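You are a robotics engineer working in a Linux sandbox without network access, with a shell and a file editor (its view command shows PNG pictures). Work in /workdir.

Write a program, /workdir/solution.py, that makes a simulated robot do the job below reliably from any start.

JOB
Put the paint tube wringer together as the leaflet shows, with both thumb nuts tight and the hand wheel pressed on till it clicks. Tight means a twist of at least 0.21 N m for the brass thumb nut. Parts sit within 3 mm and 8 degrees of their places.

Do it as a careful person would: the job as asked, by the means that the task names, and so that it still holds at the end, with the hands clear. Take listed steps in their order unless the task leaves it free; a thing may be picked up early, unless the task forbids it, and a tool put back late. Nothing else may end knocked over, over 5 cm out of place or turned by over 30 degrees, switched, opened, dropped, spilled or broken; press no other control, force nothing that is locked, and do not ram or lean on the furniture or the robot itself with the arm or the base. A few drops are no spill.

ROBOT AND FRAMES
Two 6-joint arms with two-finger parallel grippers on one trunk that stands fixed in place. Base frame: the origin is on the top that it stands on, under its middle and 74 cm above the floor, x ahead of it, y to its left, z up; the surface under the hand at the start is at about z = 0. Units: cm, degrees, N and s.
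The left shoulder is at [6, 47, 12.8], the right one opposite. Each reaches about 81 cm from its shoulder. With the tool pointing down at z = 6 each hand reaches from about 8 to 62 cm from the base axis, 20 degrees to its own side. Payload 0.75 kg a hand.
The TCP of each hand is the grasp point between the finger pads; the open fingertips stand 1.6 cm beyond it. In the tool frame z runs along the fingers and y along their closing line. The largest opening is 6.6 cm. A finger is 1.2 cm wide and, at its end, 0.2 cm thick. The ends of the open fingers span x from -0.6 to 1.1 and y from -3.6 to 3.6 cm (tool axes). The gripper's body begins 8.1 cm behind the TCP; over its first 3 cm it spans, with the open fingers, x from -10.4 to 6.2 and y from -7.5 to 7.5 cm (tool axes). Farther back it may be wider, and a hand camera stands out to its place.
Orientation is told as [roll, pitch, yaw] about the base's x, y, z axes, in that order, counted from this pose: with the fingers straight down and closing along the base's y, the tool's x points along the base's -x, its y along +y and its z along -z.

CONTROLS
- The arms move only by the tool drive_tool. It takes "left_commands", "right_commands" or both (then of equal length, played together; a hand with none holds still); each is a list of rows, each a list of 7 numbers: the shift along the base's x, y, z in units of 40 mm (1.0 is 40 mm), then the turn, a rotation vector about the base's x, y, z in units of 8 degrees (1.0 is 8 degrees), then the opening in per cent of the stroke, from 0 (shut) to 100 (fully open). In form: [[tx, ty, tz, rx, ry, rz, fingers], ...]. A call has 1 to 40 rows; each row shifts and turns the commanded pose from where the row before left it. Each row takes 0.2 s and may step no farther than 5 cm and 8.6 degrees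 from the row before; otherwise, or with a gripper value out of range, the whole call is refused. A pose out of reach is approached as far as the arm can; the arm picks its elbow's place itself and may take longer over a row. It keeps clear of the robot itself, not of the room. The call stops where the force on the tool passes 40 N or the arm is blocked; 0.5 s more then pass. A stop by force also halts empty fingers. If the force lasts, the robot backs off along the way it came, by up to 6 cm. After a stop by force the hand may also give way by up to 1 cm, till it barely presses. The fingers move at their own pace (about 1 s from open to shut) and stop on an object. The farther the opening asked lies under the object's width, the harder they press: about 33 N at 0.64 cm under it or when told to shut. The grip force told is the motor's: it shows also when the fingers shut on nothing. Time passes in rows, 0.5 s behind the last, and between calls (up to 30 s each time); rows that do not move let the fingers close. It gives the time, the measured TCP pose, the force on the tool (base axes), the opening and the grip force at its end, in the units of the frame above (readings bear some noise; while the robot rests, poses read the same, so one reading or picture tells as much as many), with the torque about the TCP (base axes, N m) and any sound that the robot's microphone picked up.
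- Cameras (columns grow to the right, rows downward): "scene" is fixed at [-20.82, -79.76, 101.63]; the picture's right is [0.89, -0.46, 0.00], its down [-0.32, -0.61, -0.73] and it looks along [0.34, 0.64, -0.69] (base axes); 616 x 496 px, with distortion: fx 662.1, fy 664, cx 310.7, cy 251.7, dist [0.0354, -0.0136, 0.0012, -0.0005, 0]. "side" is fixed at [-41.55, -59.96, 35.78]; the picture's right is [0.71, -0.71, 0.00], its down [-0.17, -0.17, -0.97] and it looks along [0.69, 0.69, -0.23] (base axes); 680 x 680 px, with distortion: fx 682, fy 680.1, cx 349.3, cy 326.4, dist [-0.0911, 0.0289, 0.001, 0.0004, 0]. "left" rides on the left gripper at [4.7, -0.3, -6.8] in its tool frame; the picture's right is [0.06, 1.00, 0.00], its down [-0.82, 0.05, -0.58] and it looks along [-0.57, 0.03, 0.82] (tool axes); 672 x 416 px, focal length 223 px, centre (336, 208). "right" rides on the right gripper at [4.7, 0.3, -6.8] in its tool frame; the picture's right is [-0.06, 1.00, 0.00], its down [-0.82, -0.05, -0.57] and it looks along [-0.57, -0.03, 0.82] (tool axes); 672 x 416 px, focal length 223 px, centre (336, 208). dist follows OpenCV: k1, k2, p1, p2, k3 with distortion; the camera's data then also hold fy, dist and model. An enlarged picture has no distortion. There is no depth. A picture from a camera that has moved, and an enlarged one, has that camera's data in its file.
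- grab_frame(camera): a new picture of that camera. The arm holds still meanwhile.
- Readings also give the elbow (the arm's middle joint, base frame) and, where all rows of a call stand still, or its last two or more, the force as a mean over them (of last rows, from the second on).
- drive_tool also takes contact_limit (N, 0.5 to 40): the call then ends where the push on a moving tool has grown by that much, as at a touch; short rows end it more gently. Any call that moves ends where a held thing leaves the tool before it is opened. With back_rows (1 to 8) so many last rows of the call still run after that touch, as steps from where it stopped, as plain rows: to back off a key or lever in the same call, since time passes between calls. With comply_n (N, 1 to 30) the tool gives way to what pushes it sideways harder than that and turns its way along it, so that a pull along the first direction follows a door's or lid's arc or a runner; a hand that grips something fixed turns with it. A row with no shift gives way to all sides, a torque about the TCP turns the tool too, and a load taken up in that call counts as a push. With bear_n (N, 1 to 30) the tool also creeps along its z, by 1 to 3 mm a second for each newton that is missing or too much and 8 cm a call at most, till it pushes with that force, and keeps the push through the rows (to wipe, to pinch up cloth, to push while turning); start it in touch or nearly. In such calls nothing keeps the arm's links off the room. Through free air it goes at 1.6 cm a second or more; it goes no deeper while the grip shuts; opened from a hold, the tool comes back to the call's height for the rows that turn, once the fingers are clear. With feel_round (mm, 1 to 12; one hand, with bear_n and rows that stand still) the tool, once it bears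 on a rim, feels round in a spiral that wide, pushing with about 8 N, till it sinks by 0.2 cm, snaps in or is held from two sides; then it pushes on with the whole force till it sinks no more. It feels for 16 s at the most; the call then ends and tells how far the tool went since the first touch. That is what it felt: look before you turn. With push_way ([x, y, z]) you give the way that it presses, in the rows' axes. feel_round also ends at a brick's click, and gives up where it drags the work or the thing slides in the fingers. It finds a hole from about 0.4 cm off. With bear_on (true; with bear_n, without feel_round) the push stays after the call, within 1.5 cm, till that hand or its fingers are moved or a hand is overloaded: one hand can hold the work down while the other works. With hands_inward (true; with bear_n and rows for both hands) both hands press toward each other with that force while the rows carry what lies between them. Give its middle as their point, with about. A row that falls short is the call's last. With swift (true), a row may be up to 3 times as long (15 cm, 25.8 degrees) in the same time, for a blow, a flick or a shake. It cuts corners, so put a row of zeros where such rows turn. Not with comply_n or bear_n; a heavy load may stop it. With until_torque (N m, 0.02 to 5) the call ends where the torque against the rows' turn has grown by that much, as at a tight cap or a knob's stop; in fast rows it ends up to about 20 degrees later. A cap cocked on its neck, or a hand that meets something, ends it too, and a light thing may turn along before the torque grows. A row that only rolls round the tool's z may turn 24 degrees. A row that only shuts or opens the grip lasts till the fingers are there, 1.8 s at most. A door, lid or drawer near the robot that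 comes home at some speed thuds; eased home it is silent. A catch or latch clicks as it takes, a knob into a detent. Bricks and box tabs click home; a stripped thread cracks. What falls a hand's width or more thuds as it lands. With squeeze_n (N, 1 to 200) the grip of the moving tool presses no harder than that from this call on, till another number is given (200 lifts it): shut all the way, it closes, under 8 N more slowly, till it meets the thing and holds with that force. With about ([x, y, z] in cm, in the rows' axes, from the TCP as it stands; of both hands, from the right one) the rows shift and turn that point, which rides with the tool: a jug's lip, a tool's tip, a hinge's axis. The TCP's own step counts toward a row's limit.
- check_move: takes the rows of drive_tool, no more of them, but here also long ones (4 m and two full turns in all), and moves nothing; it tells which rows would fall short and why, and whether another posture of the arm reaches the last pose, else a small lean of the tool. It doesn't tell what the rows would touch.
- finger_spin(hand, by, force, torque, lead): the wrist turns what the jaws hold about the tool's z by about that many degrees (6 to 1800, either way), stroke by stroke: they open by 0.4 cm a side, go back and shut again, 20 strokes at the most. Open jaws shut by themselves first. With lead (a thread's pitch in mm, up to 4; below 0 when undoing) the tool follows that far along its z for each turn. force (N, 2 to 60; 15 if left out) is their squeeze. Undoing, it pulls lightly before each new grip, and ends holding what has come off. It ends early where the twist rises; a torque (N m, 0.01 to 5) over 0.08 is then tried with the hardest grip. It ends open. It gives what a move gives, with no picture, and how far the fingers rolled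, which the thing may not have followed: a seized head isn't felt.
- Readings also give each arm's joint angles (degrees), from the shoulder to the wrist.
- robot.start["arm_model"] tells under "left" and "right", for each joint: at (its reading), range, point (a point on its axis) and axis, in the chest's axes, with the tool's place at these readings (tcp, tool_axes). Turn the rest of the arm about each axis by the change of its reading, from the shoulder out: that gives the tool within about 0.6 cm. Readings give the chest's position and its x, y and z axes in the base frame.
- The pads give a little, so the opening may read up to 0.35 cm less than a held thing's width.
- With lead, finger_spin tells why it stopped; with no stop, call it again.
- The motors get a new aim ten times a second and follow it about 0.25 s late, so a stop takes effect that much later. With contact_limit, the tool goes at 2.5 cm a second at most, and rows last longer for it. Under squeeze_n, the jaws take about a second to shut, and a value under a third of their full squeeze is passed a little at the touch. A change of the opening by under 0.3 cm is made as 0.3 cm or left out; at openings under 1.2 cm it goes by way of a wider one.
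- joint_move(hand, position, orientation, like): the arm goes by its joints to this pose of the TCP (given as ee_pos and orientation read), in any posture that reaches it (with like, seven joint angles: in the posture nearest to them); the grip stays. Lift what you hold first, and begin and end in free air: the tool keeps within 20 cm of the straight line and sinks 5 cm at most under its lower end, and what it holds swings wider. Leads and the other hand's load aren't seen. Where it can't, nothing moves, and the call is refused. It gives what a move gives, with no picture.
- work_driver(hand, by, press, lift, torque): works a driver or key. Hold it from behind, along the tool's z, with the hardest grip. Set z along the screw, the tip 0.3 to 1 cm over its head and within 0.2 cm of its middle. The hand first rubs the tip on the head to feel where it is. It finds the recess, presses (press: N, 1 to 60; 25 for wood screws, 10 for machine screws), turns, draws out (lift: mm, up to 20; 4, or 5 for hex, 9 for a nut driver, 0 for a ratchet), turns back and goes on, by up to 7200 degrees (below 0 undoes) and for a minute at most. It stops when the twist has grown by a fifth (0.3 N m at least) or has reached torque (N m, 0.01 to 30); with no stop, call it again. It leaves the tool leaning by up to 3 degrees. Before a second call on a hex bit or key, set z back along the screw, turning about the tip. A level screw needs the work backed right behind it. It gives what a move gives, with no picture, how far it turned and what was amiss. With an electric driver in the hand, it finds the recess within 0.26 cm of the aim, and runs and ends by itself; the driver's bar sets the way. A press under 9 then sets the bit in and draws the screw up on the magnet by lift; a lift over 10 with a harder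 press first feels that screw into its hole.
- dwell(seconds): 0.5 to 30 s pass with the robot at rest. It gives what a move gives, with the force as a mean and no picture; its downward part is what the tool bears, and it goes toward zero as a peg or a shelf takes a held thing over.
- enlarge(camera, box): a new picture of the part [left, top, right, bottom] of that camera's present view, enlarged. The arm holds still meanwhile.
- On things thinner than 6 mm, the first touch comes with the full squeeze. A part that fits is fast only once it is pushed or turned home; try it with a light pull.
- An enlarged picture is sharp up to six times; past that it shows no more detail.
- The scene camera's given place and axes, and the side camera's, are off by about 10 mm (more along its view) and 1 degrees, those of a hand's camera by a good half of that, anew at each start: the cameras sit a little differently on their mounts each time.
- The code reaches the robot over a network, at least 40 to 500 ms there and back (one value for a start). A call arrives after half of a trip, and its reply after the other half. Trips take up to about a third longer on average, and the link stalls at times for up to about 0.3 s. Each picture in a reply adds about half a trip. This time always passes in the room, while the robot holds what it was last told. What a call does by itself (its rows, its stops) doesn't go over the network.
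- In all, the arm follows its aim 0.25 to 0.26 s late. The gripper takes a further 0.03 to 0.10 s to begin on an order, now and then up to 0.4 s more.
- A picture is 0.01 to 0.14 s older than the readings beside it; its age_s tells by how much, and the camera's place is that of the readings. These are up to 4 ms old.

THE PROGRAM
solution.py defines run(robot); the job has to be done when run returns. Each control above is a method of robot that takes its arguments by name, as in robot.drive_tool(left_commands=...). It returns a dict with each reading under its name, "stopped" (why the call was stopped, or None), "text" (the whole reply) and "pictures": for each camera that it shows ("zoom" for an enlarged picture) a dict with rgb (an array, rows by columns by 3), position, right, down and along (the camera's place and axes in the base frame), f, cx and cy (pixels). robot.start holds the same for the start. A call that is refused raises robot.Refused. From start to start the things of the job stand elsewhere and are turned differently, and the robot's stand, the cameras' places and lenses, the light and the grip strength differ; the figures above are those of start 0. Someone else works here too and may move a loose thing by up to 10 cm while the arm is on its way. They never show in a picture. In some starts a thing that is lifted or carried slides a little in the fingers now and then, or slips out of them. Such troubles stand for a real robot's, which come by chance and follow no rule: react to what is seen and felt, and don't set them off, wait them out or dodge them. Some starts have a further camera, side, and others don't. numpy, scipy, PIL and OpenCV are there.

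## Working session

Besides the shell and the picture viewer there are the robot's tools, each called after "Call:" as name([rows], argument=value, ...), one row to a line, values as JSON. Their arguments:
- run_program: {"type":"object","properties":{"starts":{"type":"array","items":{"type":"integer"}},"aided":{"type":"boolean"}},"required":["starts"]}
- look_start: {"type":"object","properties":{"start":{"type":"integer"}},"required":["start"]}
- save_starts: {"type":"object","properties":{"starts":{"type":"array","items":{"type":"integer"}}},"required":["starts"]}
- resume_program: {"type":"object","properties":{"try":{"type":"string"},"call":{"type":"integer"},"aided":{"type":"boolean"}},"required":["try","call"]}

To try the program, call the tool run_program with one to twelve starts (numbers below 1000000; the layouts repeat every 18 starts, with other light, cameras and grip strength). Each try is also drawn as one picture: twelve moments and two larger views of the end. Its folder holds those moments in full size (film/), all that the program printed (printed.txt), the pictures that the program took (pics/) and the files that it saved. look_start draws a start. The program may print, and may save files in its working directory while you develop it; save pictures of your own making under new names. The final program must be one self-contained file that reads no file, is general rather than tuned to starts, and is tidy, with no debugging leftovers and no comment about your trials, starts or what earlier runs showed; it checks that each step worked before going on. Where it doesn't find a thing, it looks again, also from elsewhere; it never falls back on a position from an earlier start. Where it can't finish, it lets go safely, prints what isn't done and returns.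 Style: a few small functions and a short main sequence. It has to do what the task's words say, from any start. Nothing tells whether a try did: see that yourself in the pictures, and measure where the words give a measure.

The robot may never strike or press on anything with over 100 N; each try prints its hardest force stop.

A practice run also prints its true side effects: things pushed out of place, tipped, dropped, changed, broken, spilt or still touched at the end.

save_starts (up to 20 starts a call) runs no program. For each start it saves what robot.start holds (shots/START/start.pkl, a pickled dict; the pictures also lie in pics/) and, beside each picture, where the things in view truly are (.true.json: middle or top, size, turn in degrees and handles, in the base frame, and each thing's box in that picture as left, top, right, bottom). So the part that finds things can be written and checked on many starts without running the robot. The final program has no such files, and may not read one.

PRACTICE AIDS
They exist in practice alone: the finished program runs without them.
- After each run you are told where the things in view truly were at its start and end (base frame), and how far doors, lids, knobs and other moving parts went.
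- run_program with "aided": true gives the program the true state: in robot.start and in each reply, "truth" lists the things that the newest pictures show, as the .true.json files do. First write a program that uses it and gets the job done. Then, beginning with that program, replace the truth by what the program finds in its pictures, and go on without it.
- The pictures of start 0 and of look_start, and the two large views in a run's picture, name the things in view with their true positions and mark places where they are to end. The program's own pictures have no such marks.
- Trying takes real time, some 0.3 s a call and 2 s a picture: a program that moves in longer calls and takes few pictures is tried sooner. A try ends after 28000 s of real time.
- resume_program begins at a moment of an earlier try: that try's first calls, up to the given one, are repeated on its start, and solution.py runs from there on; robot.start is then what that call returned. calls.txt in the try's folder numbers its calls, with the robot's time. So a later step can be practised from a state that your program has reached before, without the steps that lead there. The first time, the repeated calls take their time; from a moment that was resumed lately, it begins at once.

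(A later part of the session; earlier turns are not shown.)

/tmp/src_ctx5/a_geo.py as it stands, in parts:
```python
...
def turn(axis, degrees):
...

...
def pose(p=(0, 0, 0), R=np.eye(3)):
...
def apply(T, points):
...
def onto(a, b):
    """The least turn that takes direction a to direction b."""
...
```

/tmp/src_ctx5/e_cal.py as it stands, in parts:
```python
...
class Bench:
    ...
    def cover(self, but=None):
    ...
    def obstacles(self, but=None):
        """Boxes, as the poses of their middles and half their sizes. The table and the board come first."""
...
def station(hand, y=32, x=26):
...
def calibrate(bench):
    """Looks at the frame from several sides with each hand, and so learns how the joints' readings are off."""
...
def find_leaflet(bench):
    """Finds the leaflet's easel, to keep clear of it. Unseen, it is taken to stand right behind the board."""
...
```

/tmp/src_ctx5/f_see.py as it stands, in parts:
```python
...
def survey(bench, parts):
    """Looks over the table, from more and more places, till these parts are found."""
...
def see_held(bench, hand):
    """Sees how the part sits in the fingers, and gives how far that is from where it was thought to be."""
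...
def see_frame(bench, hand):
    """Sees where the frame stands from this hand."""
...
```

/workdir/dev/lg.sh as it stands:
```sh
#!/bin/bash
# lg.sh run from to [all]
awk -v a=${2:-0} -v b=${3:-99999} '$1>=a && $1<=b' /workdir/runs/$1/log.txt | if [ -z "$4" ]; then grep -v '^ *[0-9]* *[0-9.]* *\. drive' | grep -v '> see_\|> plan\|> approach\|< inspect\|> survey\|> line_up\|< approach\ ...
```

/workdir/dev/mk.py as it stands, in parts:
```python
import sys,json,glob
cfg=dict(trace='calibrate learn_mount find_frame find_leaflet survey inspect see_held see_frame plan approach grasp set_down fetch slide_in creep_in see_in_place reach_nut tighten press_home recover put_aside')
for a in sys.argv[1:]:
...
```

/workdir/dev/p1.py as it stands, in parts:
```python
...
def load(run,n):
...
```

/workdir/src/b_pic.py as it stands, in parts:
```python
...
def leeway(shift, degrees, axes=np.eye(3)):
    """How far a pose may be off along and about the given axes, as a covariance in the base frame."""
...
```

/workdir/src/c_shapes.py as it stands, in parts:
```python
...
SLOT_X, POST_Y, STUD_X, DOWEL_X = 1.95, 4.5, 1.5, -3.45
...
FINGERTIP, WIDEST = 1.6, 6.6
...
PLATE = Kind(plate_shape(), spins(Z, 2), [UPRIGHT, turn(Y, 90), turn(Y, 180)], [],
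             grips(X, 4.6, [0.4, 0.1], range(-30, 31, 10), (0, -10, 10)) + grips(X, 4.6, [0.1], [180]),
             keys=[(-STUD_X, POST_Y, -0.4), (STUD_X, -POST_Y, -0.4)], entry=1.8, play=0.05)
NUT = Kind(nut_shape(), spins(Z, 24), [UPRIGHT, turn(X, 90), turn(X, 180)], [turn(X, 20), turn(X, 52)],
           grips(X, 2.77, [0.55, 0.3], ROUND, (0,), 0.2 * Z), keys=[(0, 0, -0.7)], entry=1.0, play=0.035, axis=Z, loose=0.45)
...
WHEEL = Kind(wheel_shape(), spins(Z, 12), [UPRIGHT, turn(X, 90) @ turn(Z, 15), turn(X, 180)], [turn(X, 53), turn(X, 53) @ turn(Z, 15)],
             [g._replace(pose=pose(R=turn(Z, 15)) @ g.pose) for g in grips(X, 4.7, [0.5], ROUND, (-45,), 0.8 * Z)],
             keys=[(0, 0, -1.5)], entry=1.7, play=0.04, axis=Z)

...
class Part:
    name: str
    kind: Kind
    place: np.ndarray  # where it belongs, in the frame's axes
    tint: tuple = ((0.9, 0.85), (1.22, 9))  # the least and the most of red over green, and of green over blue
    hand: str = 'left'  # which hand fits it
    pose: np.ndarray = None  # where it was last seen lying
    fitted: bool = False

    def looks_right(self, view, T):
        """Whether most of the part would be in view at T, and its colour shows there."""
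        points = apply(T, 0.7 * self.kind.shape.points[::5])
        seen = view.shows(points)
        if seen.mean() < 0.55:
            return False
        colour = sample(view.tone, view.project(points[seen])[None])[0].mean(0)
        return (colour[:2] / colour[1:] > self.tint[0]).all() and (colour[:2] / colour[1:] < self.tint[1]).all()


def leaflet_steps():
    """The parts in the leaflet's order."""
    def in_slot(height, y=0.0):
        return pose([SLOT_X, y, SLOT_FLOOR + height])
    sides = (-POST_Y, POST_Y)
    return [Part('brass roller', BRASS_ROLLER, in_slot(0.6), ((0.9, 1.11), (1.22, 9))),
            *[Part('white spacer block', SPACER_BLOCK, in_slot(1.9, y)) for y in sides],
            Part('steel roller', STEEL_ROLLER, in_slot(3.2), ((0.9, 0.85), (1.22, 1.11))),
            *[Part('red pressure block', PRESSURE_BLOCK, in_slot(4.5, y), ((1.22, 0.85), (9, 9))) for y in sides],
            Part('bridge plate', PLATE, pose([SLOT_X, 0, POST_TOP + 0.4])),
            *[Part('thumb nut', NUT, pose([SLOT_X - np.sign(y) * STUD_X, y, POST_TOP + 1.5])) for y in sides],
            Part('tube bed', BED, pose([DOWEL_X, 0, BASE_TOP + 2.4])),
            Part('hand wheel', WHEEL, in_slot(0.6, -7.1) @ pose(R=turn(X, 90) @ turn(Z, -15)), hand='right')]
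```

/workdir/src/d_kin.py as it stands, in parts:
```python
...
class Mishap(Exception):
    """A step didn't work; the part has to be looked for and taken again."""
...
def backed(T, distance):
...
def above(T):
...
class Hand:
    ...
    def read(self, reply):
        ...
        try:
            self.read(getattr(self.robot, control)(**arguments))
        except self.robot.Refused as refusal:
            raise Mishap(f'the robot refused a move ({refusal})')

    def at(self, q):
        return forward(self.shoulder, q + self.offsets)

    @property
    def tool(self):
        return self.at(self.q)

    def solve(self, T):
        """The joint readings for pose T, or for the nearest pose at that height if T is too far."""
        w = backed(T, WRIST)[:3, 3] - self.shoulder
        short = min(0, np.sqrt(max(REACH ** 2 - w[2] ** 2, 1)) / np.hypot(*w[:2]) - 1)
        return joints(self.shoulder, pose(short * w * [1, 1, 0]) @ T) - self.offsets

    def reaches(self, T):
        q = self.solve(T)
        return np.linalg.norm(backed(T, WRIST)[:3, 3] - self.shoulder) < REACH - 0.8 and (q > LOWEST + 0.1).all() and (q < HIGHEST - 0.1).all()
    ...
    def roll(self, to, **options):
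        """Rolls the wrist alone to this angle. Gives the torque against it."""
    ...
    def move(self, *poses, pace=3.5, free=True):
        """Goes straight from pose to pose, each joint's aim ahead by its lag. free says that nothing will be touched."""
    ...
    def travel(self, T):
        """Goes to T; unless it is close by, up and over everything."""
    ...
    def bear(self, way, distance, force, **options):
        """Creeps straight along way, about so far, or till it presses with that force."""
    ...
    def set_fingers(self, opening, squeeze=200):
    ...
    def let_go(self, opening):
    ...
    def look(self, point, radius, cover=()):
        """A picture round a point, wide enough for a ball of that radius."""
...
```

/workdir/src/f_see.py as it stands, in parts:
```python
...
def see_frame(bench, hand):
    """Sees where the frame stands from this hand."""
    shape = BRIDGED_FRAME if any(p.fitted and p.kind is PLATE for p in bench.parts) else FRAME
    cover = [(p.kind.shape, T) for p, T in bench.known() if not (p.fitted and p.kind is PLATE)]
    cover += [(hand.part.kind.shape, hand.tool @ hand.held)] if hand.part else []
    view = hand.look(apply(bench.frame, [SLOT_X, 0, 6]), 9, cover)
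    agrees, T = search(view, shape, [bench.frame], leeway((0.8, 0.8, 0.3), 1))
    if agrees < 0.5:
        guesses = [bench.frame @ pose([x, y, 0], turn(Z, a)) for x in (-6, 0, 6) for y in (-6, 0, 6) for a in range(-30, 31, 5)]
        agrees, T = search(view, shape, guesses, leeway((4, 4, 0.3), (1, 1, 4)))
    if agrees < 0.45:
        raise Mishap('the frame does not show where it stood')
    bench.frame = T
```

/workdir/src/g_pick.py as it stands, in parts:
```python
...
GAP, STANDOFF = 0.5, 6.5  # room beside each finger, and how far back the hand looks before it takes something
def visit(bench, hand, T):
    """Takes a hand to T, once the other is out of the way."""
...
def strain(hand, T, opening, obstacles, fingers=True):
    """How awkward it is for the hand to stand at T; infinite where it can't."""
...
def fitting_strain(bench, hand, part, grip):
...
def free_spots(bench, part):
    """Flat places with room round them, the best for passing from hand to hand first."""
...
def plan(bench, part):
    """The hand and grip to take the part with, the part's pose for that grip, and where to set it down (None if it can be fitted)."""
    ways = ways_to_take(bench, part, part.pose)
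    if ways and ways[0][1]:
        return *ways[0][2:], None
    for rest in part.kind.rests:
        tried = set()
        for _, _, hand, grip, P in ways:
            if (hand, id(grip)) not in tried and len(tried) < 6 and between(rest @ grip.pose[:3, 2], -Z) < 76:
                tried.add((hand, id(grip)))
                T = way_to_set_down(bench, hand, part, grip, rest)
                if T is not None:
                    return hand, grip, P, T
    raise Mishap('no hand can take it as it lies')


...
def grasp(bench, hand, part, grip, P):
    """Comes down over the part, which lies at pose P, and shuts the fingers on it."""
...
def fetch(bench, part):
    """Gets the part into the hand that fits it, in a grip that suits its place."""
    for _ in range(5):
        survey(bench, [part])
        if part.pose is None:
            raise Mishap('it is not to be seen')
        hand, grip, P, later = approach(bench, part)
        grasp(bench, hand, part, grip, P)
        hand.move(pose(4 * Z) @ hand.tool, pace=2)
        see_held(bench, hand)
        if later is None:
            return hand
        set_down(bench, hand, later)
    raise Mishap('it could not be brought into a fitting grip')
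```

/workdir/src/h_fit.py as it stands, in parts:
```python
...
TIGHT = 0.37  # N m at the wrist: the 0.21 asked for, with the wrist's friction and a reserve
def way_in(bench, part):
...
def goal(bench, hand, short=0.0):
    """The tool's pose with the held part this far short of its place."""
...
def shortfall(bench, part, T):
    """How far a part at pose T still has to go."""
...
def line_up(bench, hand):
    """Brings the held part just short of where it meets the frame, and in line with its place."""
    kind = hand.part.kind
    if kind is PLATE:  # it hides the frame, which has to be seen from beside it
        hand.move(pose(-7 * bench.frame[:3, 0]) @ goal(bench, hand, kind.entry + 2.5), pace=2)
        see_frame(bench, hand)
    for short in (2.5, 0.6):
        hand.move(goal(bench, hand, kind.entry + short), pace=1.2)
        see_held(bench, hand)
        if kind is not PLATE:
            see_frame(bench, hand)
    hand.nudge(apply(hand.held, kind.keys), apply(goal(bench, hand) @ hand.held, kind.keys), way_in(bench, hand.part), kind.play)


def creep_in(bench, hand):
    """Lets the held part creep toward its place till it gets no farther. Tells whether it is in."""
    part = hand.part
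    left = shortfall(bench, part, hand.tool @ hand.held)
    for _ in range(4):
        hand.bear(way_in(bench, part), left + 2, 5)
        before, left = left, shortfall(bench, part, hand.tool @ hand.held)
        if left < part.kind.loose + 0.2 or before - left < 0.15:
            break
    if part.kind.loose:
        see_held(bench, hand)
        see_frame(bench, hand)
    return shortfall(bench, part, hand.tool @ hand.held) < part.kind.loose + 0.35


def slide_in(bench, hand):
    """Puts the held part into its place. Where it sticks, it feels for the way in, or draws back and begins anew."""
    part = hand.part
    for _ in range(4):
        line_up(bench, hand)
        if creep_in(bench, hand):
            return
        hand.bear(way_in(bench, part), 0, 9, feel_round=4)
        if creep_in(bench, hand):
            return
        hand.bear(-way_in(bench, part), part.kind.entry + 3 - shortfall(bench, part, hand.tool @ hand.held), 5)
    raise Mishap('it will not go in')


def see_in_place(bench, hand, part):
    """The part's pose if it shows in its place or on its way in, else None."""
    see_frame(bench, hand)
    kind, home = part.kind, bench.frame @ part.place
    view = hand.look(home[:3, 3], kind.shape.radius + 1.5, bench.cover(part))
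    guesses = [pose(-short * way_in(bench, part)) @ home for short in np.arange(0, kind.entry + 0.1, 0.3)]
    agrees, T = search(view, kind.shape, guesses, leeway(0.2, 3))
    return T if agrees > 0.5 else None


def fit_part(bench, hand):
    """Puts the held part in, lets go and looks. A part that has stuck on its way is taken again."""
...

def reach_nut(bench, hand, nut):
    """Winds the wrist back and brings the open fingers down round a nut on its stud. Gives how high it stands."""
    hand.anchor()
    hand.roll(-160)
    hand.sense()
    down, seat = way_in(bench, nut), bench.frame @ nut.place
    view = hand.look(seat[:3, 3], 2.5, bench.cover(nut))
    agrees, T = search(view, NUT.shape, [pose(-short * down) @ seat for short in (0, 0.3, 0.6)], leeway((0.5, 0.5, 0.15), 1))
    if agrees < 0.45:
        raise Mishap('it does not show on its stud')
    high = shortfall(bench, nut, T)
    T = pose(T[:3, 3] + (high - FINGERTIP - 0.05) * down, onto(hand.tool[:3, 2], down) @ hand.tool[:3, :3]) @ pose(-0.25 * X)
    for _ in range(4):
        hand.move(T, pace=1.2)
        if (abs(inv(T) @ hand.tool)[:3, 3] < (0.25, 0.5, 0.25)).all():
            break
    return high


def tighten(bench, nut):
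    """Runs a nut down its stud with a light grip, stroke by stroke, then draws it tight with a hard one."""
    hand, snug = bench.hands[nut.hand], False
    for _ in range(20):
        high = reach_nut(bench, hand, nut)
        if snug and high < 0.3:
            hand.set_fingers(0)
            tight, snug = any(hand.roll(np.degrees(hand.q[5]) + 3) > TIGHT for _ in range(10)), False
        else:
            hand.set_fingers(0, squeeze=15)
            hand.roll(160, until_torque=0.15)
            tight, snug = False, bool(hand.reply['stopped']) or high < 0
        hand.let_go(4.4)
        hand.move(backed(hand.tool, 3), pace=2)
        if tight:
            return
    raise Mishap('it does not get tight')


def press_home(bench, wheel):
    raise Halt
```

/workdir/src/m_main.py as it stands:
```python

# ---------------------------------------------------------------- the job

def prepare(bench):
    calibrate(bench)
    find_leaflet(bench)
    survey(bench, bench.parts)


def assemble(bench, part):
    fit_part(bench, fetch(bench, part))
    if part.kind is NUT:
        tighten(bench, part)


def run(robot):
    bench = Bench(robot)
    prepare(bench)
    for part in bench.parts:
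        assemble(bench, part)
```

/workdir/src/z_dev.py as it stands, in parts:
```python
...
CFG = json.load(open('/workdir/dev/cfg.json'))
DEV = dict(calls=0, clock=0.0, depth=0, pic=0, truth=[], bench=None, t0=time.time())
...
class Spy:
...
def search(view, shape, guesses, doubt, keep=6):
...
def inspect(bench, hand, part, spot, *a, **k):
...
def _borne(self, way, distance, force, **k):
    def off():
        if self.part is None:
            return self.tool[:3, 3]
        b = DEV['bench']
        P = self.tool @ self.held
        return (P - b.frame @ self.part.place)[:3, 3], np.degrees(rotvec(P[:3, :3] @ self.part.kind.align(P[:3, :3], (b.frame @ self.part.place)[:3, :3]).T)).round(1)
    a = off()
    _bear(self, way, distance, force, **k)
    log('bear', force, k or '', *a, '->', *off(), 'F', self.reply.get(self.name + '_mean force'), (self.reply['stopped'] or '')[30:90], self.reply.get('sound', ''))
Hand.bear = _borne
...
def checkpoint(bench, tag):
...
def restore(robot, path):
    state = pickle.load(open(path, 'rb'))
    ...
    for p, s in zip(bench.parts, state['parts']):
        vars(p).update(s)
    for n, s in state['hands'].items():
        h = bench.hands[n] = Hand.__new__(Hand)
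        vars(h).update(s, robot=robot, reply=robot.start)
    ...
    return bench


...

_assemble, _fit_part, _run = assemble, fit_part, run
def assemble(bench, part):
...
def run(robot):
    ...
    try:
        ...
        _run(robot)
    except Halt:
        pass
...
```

```bash
cd /workdir && python3 - <<'EOF'
def sub(f, a, b, n=1):
    s=open(f).read(); assert a in s, (f,a); open(f,'w').write(s.replace(a,b,n))
sub('src/c_shapes.py', "entry=1.7, play=0.04, axis=Z)", "entry=1.6, play=0.04, axis=Z, loose=0.45)")
sub('src/c_shapes.py', "in_slot(0.6, -7.1)", "in_slot(0.6, -7.2)")
sub('src/c_shapes.py', "    fitted: bool = False\n", "    fitted: bool = False  # it has been seen in its place\n    fast: bool = False  # it has been drawn tight, or has clicked\n")
sub('src/c_shapes.py', "    def looks_right(self, view, T):", "    @property\n    def done(self):\n        return self.fitted and (self.fast or not self.kind.loose)\n\n    def looks_right(self, view, T):")
s=open('src/f_see.py').read()
i=s.index("    view = hand.look(apply(bench.frame, [SLOT_X, 0, 6]), 9, cover)")
s=s[:i]+'''    middle = apply(bench.frame, [SLOT_X, 0, 6])
    agrees, T = search(hand.look(middle, 9 if hand.side > 0 else 13, cover), shape, [bench.frame], leeway((0.8, 0.8, 0.3), 1))
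    if agrees < 0.48:
        guesses = [bench.frame @ pose([x, y, 0], turn(Z, a)) for x in (-6, 0, 6) for y in (-6, 0, 6) for a in range(-30, 31, 5)]
        agrees, T = search(hand.look(middle, 20, cover), shape, guesses, leeway((4, 4, 0.3), (1, 1, 4)))
    if agrees < 0.48:
        raise Mishap('the frame does not show where it stood')
    bench.frame = T


'''
open('src/f_see.py','w').write(s)
s=open('src/h_fit.py').read()
i,j=s.index('def creep_in'),s.index('def reach_nut')
s=s[:i]+'''def creep_in(bench, hand):
    """Lets the held part creep toward its place till it gets no farther. Tells whether it is in."""
    part, left = hand.part, shortfall(bench, hand.part, hand.load)
    for _ in range(4):
        hand.bear(way_in(bench, part), left + 2, 5)
        before, left = left, shortfall(bench, part, hand.load)
        if left < part.kind.loose + 0.2 or before - left < 0.15:
            break
    if part.kind is NUT:  # on its stud it stands hardly lower than on top of it
        see_held(bench, hand)
        see_frame(bench, hand)
    return shortfall(bench, part, hand.load) < part.kind.loose + 0.35


def feel_in(bench, hand):
    hand.bear(way_in(bench, hand.part), 0, 9, feel_round=4)
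    return creep_in(bench, hand)


def press_home(bench, hand):
    """Presses the wheel harder and harder till it clicks; if nothing is heard, a light pull tells whether it is fast."""
    wheel, start, way = hand.part, hand.tool, way_in(bench, hand.part)
    for force in range(14, 31, 2):
        hand.bear(way, 1.5, force)
        wheel.fast = any(word in str(hand.reply.get('heard')) for word in ('snap', 'click'))
        if wheel.fast or hand.reply['stopped'] or (hand.tool - start)[:3, 3] @ way > 1.2:
            break
    hand.bear(way, 2, 1)
    if not wheel.fast:
        hand.bear(-way, 3, 4)
        wheel.fast = (hand.tool - start)[:3, 3] @ way > -0.5
        hand.bear(-way, 2, 1)
    return wheel.fast


def slide_in(bench, hand):
    """Puts the held part into its place. Where it sticks, it feels for the way in, or draws back and begins anew."""
    part = hand.part
    for _ in range(4):
        if shortfall(bench, part, hand.load) > part.kind.entry:
            line_up(bench, hand)
        if (creep_in(bench, hand) or feel_in(bench, hand)) and (part.kind is not WHEEL or press_home(bench, hand)):
            return
        hand.bear(-way_in(bench, part), part.kind.entry + 3 - shortfall(bench, part, hand.load), 5)
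    raise Mishap('it will not go in')


def check(bench, hand, part, grip):
    """Looks whether the part shows in its place, from over this grip. One that has stuck on its way in is taken again."""
    see_frame(bench, hand)
    kind, home = part.kind, bench.frame @ part.place
    view = hand.look(home[:3, 3], kind.shape.radius + 1.5, bench.cover(part))
    guesses = [pose(-short * way_in(bench, part)) @ home for short in np.arange(0, kind.entry + 0.1, 0.3)]
    agrees, T = search(view, kind.shape, guesses, leeway(0.2, 3))
    part.fitted = agrees > 0.5 and shortfall(bench, part, T) < kind.loose + 0.3 and (part.fast or kind is not WHEEL)
    if agrees > 0.5 and not part.fitted:
        grasp(bench, hand, part, grip, T)
    return agrees > 0.5


def fit_part(bench, hand):
    part, grip = hand.part, hand.grip
    slide_in(bench, hand)
    hand.let_go(min(grip.width + (3 * GAP if part.kind.loose else GAP), WIDEST))
    hand.move(backed(hand.tool, 6), pace=1.2)
    if not check(bench, hand, part, grip):
        raise Mishap('it does not show in its place')


'''+s[j:]
s=s[:s.index("    hand, snug = bench.hands[nut.hand], False")]+'''    hand, snug = bench.hands[nut.hand], False
    for _ in range(20):
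        high = reach_nut(bench, hand, nut)
        if snug and high < 0.3:
            hand.set_fingers(0)
            nut.fast, snug = any(hand.roll(np.degrees(hand.q[5]) + 3) > TIGHT for _ in range(8)), False
        else:
            hand.set_fingers(0, squeeze=15)
            hand.roll(160, until_torque=0.15)
            snug = bool(hand.reply['stopped']) or high < 0
        hand.let_go(4.4)
        hand.move(backed(hand.tool, 3), pace=2)
        if nut.fast:
            return
    raise Mishap('it does not get tight')


# ---------------------------------------------------------------- after a mishap

def put_aside(bench, hand):
    """Lowers what the hand holds onto a free place till it touches, and leaves it there."""
    part, R = hand.part, onto(hand.tool[:3, 2], -Z) @ hand.tool[:3, :3]
    drop = min(part.kind.shape.radius, 4) + FINGERTIP + 1
    hand.bear(-way_in(bench, part), 4, 5)
    spot = min(free_spots(bench, part), key=lambda p: strain(hand, pose(p + 3 * Z, R), WIDEST, bench.obstacles(part)))
    visit(bench, hand, pose(spot + drop * Z, R))
    hand.bear(-Z, drop + 1, 3)
    hand.let_go(min(hand.width + 2 * GAP, WIDEST))
    hand.move(backed(hand.tool, STANDOFF), pace=2)
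    inspect(bench, hand, part, spot, 3)


def free_hands(bench):
    """Gets both hands empty and up into free air."""
    for hand in bench.hands.values():
        if hand.part:
            put_aside(bench, hand)
        hand.let_go(min(hand.width + GAP, WIDEST))
        hand.move(above(hand.tool), pace=2)
        hand.opening = WIDEST


def recover(bench, part):
    """Frees the hands. A part that has been lost from sight may be in its place after all."""
    free_hands(bench)
    hand = bench.hands[part.hand]
    fitting = [grip for grip in part.kind.grips if fitting_strain(bench, hand, part, grip) < np.inf]
    for grip in sorted(fitting, key=lambda grip: grip.cost)[:2 if part.pose is None else 0]:
        visit(bench, hand, backed(bench.frame @ part.place @ grip.pose, 7))
        if check(bench, hand, part, grip):
            return
'''
s=s.replace("    kind = hand.part.kind\n    if kind is PLATE:","    kind = hand.part.kind\n    if kind is PLATE:")
open('src/h_fit.py','w').write(s)
sub('src/d_kin.py', "    def solve(self, T):", "    @property\n    def load(self):\n        return self.tool @ self.held\n\n    def solve(self, T):")
open('src/m_main.py','w').write('''

# ---------------------------------------------------------------- the job

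def prepare(bench):
    calibrate(bench)
    find_leaflet(bench)
    survey(bench, bench.parts)


def advance(bench, part):
    """Takes the next step with a part: fetches it, fits it or tightens it."""
    hand = bench.hands[part.hand]
    if part.fitted:
        tighten(bench, part)
    elif hand.part:
        fit_part(bench, hand)
    else:
        fetch(bench, part)
        visit(bench, hand, goal(bench, hand, part.kind.entry + 4))


def assemble(bench, part):
    """Works at one part till it is done, and starts over after each mishap."""
    step = advance
    for _ in range(18):
        try:
            step(bench, part)
            step = advance
        except Mishap as mishap:
            print(f'{part.name}: {mishap}')
            step = recover
        if part.done:
            return
    raise Mishap(f'the {part.name} could not be fitted')


def run(robot):
    bench = Bench(robot)
    try:
        prepare(bench)
        for part in bench.parts:
            assemble(bench, part)
        print('The wringer is put together.')
    except Mishap as mishap:
        print(f'Stopped, as {mishap}. Not done:', ', '.join(part.name for part in bench.parts if not part.done))
    try:
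        free_hands(bench)
        for hand in bench.hands.values():
            hand.travel(station(hand))
    except Mishap as mishap:
        print(f'The hands could not be withdrawn, as {mishap}.')
''')
# dev wrapper
s=open('src/z_dev.py').read()
i,j=s.index('_assemble, _fit_part, _run ='),s.index("    except Halt:")
s=s[:i]+'''_assemble, _advance, _recover, _run = assemble, advance, recover, run
def assemble(bench, part):
    DEV['bench'] = bench
    if not part.done:
        _assemble(bench, part)


def advance(bench, part):
    holding = bool(bench.hands[part.hand].part)
    checkpoint(bench, ('on stud ' if part.fitted else 'holding ' if holding else 'before ') + part.name)
    if bench.parts.index(part) >= CFG.get('stop', 99) or holding and bench.parts.index(part) >= CFG.get('hold', 99):
        raise Halt
    _advance(bench, part)


def recover(bench, part):
    checkpoint(bench, 'mishap ' + part.name)
    DEV['mishaps'] = DEV.get('mishaps', 0) + 1
    if DEV['mishaps'] > CFG.get('mishaps', 99):
        raise Halt
    _recover(bench, part)


def run(robot):
    global Bench, prepare
    robot = Spy(robot)
    try:
        if CFG.get('resume'):
            bench = DEV['bench'] = restore(robot, CFG['resume'])
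            if CFG.get('script'):
                exec(open(CFG['script']).read(), dict(globals(), bench=bench, robot=robot))
            Bench, prepare = (lambda robot: bench), (lambda bench: None)
        _run(robot)
'''+s[j:]
s=s.replace("        vars(p).update(s)\n","        vars(p).update(s)\n        p.fast = s.get('fast', p.fitted)\n").replace("self.reply.get('sound', '')","self.reply.get('heard', '')")
open('src/z_dev.py','w').write(s)
sub('dev/mk.py', "creep_in see_in_place reach_nut", "creep_in check reach_nut")
EOF
sed -i 's/        hand, grip, P, later = approach(bench, part)/        hand, grip, P, later = approach(bench, part)/; s/            return hand$/            return/' src/g_pick.py; tail -18 src/g_pick.py
cat > dev/e3.py <<'EOF'
hand=bench.hands['right']; part=bench.parts[10]
visit(bench, hand, goal(bench, hand, part.kind.entry + 4))
EOF
python3 dev/mk.py resume=033_start2/ck_493.pkl script=e3.py
```

```text
def fetch(bench, part):
    """Gets the part into the hand that fits it, in a grip that suits its place."""
    for _ in range(5):
        survey(bench, [part])
        if part.pose is None:
            raise Mishap('it is not to be seen')
        hand, grip, P, later = approach(bench, part)
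        grasp(bench, hand, part, grip, P)
        hand.move(pose(4 * Z) @ hand.tool, pace=2)
        see_held(bench, hand)
        if later is None:
            return
        set_down(bench, hand, later)
    raise Mishap('it could not be brought into a fitting grip')
```

Call:
resume_program(try="033_start2", call=493, aided=true)

```text
start 2: the program ran to its end; ended at 1064 s after 23 calls; force stops 0; side effects: none; picture: runs/036_start2/film.png
truly, at the start (base frame, cm): brass roller middle [20.0, 23.2, 2.4], turned -56.0 degrees; steel roller middle [26.5, 24.0, 2.4], turned -58.0 degrees; white spacer block middle [28.2, -10.9, 1.3], turned 5.0 degrees; red pressure block middle [22.3, -33.0, 0.7], turned -173.0 degrees; white spacer block middle [24.3, 15.7, 1.3], turned 107.0 degrees; red pressure block middle [7.2, -23.2, 0.7], turned -146.0 degrees; bridge plate middle [34.5, 24.0, 1.8], turned -90.0 degrees; tube bed middle [37.8, 11.4, 3.0], turned -95.0 degrees; brass thumb nut middle [6.7, -7.9, 0.7], turned -59.0 degrees; brass thumb nut middle [25.7, -28.0, 0.8], turned -71.0 degrees; hand wheel middle [36.2, -20.3, 2.1], turned -85.0 degrees; wringer frame middle [24.0, 4.0, 6.5], turned -90.0 degrees; wringer board middle [28.0, 4.0, 1.3], turned -90.0 degrees; wringer leaflet middle [54.3, 2.4, 13.3], turned -84.0 degrees; saucer leaflet middle [57.9, 51.5, 13.3], turned -90.0 degrees
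truly, at the end (base frame, cm): brass roller middle [26.3, 4.4, 5.8], turned 6.0 degrees; steel roller middle [26.1, 5.1, 8.4], turned 7.0 degrees; white spacer block middle [25.7, 9.7, 7.1], turned 96.0 degrees; red pressure block middle [25.6, 9.6, 9.7], turned -84.0 degrees; white spacer block middle [26.7, 0.6, 7.1], turned -84.0 degrees; red pressure block middle [26.7, 0.6, 9.7], turned 97.0 degrees; bridge plate middle [26.1, 5.2, 10.9], turned -84.0 degrees; tube bed middle [20.8, 4.5, 4.4], turned -84.0 degrees; brass thumb nut middle [28.2, 0.8, 12.0], turned 174.0 degrees; brass thumb nut middle [24.2, 9.4, 12.0], turned -45.0 degrees; hand wheel middle [27.0, -2.1, 5.8], turned 6.0 degrees; wringer frame middle [24.2, 4.9, 6.5], turned -84.0 degrees; wringer board middle [27.9, 4.1, 1.3], turned -90.0 degrees; saucer leaflet middle [57.9, 51.5, 13.3], turned -90.0 degrees
The wringer is put together.
```

```bash
cd /workdir && dev/lg.sh 036_start2 0 999 | grep -v 'see_held' | cut -c1-220; dev/lg.sh 036_start2 503 512 all | grep drive | sed "s/'push_way': \[[^]]*\]//" | cut -c1-200
```

```text
 494 1028.7 CHECKPOINT holding hand wheel
 494 1028.7 > slide_in right
 496 1030.2 see WHEEL 0.85 [27.65 -5.79 5.87] rot [88.7 15.4 -5.6] true [27.4, -6.1, 5.9] yaw 7.0 tilt 89 #1
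 497 1030.2 see BRIDGED 0.68 [24.38 5.32 0.07] rot [0. 0.4 5.5] #2
 499 1032.4 see WHEEL 0.84 [27.16 -3.87 5.67] rot [88.6 15.3 -7.3] true [26.9, -4.2, 5.7] yaw 7.0 tilt 89 #3
 500 1032.4 see BRIDGED 0.66 [24.28 5.44 0.07] rot [-0.3 0.1 6.8] #4
 503 1037.0 nudge [0.17 0.02 0.25] -> [-0.01 -0. -0.04] 3 calls
 503 1037.0 > creep_in right
 504 1042.5 bear 5 [ 0.37 -3.26 0.03] [ 1. 0.1 -1.3] -> [ 0.17 -0.46 -0.13] [ 0.9 0.1 -1. ] F [-5.13, -10.26, 2.15] 
 504 1042.5 < creep_in True cpu 0.0
 504 1042.5 > press_home right
 505 1044.4 bear 14 [ 0.17 -0.46 -0.13] [ 0.9 0.1 -1. ] -> [ 0.14 -0.34 -0.13] [ 0.7 0.1 -0.8] F [-8.06, -22.31, 5.9] snap
 506 1046.8 bear 1 [ 0.14 -0.34 -0.13] [ 0.7 0.1 -0.8] -> [ 0.14 -0.34 -0.13] [ 0.9 0.1 -0.7] F [-1.42, -6.31, 3.66] 
 506 1046.8 < press_home True cpu 0.0
 508 1051.0 > check right hand wheel grip(w4.7 z[ 0.18 -0.68 -0.71] p[-0.2 0.75 1.58] True)
 509 1051.0 see BRIDGED 0.63 [24.48 5.16 0.11] rot [ 0.3 -0. 6.5] #5
 510 1051.0 see WHEEL 0.75 [27.28 -1.78 5.88] rot [89. 18.4 -8. ] true [27.0, -2.1, 5.8] yaw 6.0 tilt 90 #6
 510 1051.0 < check True cpu 1.1
 516 1063.7 END real 103
 503 1037.0 . drive_ r 3 [27.34 -6.57 6.69] w 4.64 F [ 1. 3. -2.2] tq [-0.01, -0.13, -0.24] 
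 504 1042.5 . drive_ r 24 {'bear_n': 5, } [27.17 -3.78 6.53] w 4.61 F [ -5.5 -16.2 3.4] tq [0.04, 0.04, 0.09] 
 505 1044.4 . drive_ r 6 {'bear_n': 14, } [27.15 -3.66 6.53] w 4.61 F [ -6.3 -18.4 6.8] tq [-0.08, -0.04, 0.24] heard: snap
 506 1046.8 . drive_ r 9 {'bear_n': 1, } [27.15 -3.66 6.53] w 4.61 F [-1.1 -8. 3.8] tq [-0.09, 0.01, 0.41] 
 507 1048.8 . drive_ r 1 {'squeeze_n': 200} [27.13 -3.57 6.64] w 6.21 F [2. 1.5 0.3] tq [-0.04, -0.02, 0.1] 
 508 1051.0 . drive_ r 8 [28.08 -7.51 10.97] w 6.21 F [ 6.3 8.9 -2.2] tq [0.02, -0.14, -0.24] 
 511 1053.4 . drive_ l 1 {'squeeze_n': 200} [25.37 31.65 32.51] w 6.59 F [ 2.4 -2.8 3.2] tq [0.17, 0.07, 0.05] 
 512 1054.7 . drive_ l 3 [25.43 31.72 32.49] w 6.59 F [ 2.3 -1.3 3.6] tq [0.17, 0.1, -0.01] 
```

View /workdir/runs/036_start2/film.png

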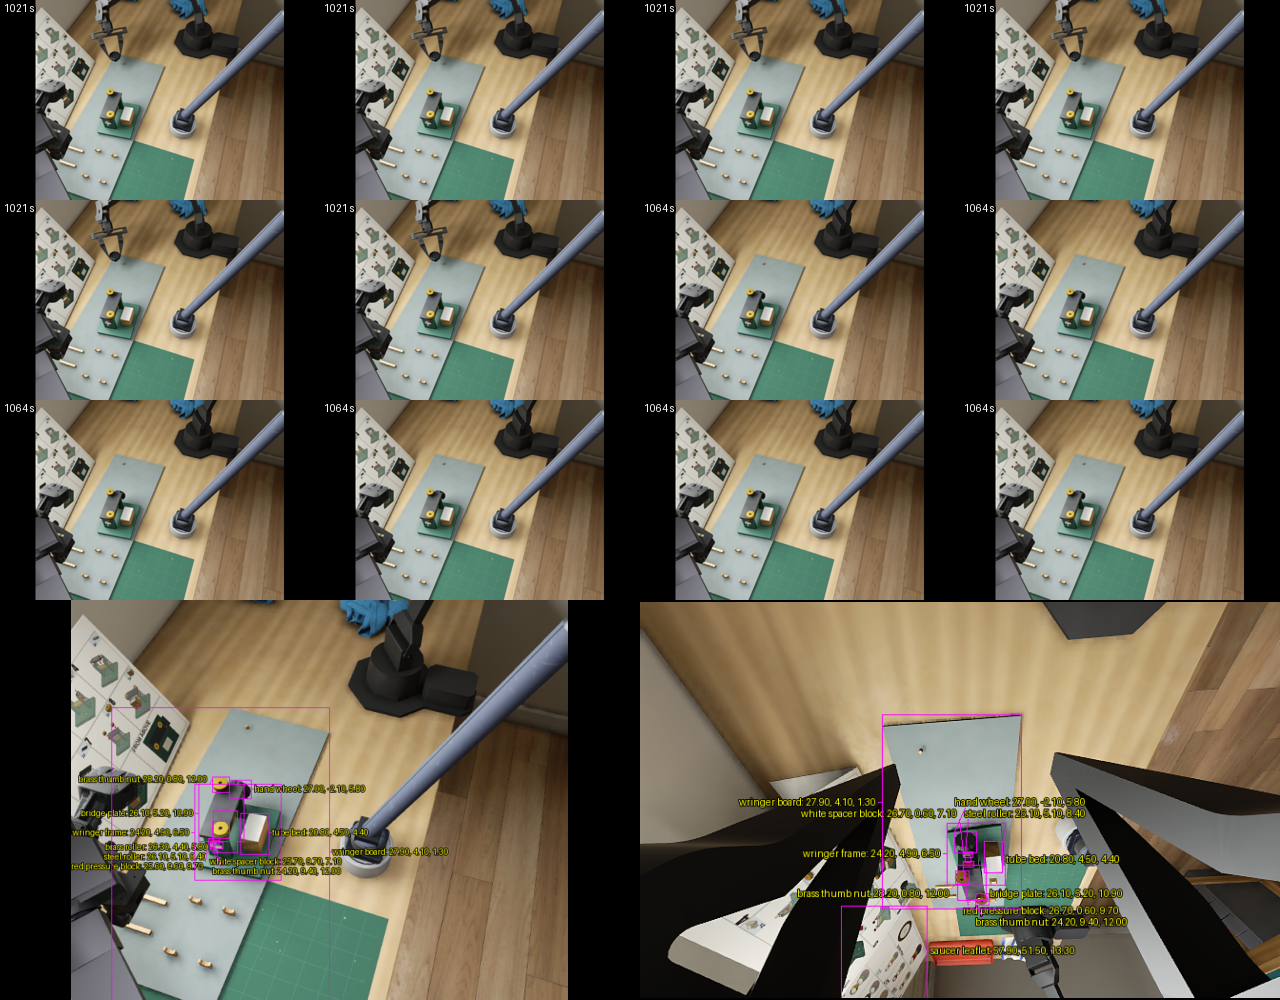

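```bash
cd /workdir && python3 dev/mk.py mishaps=6 && df -h /workdir | tail -1 && du -sh runs
```

```text
/dev/vda        252G  3.1G   79G   4% /
1.4G	runs
```

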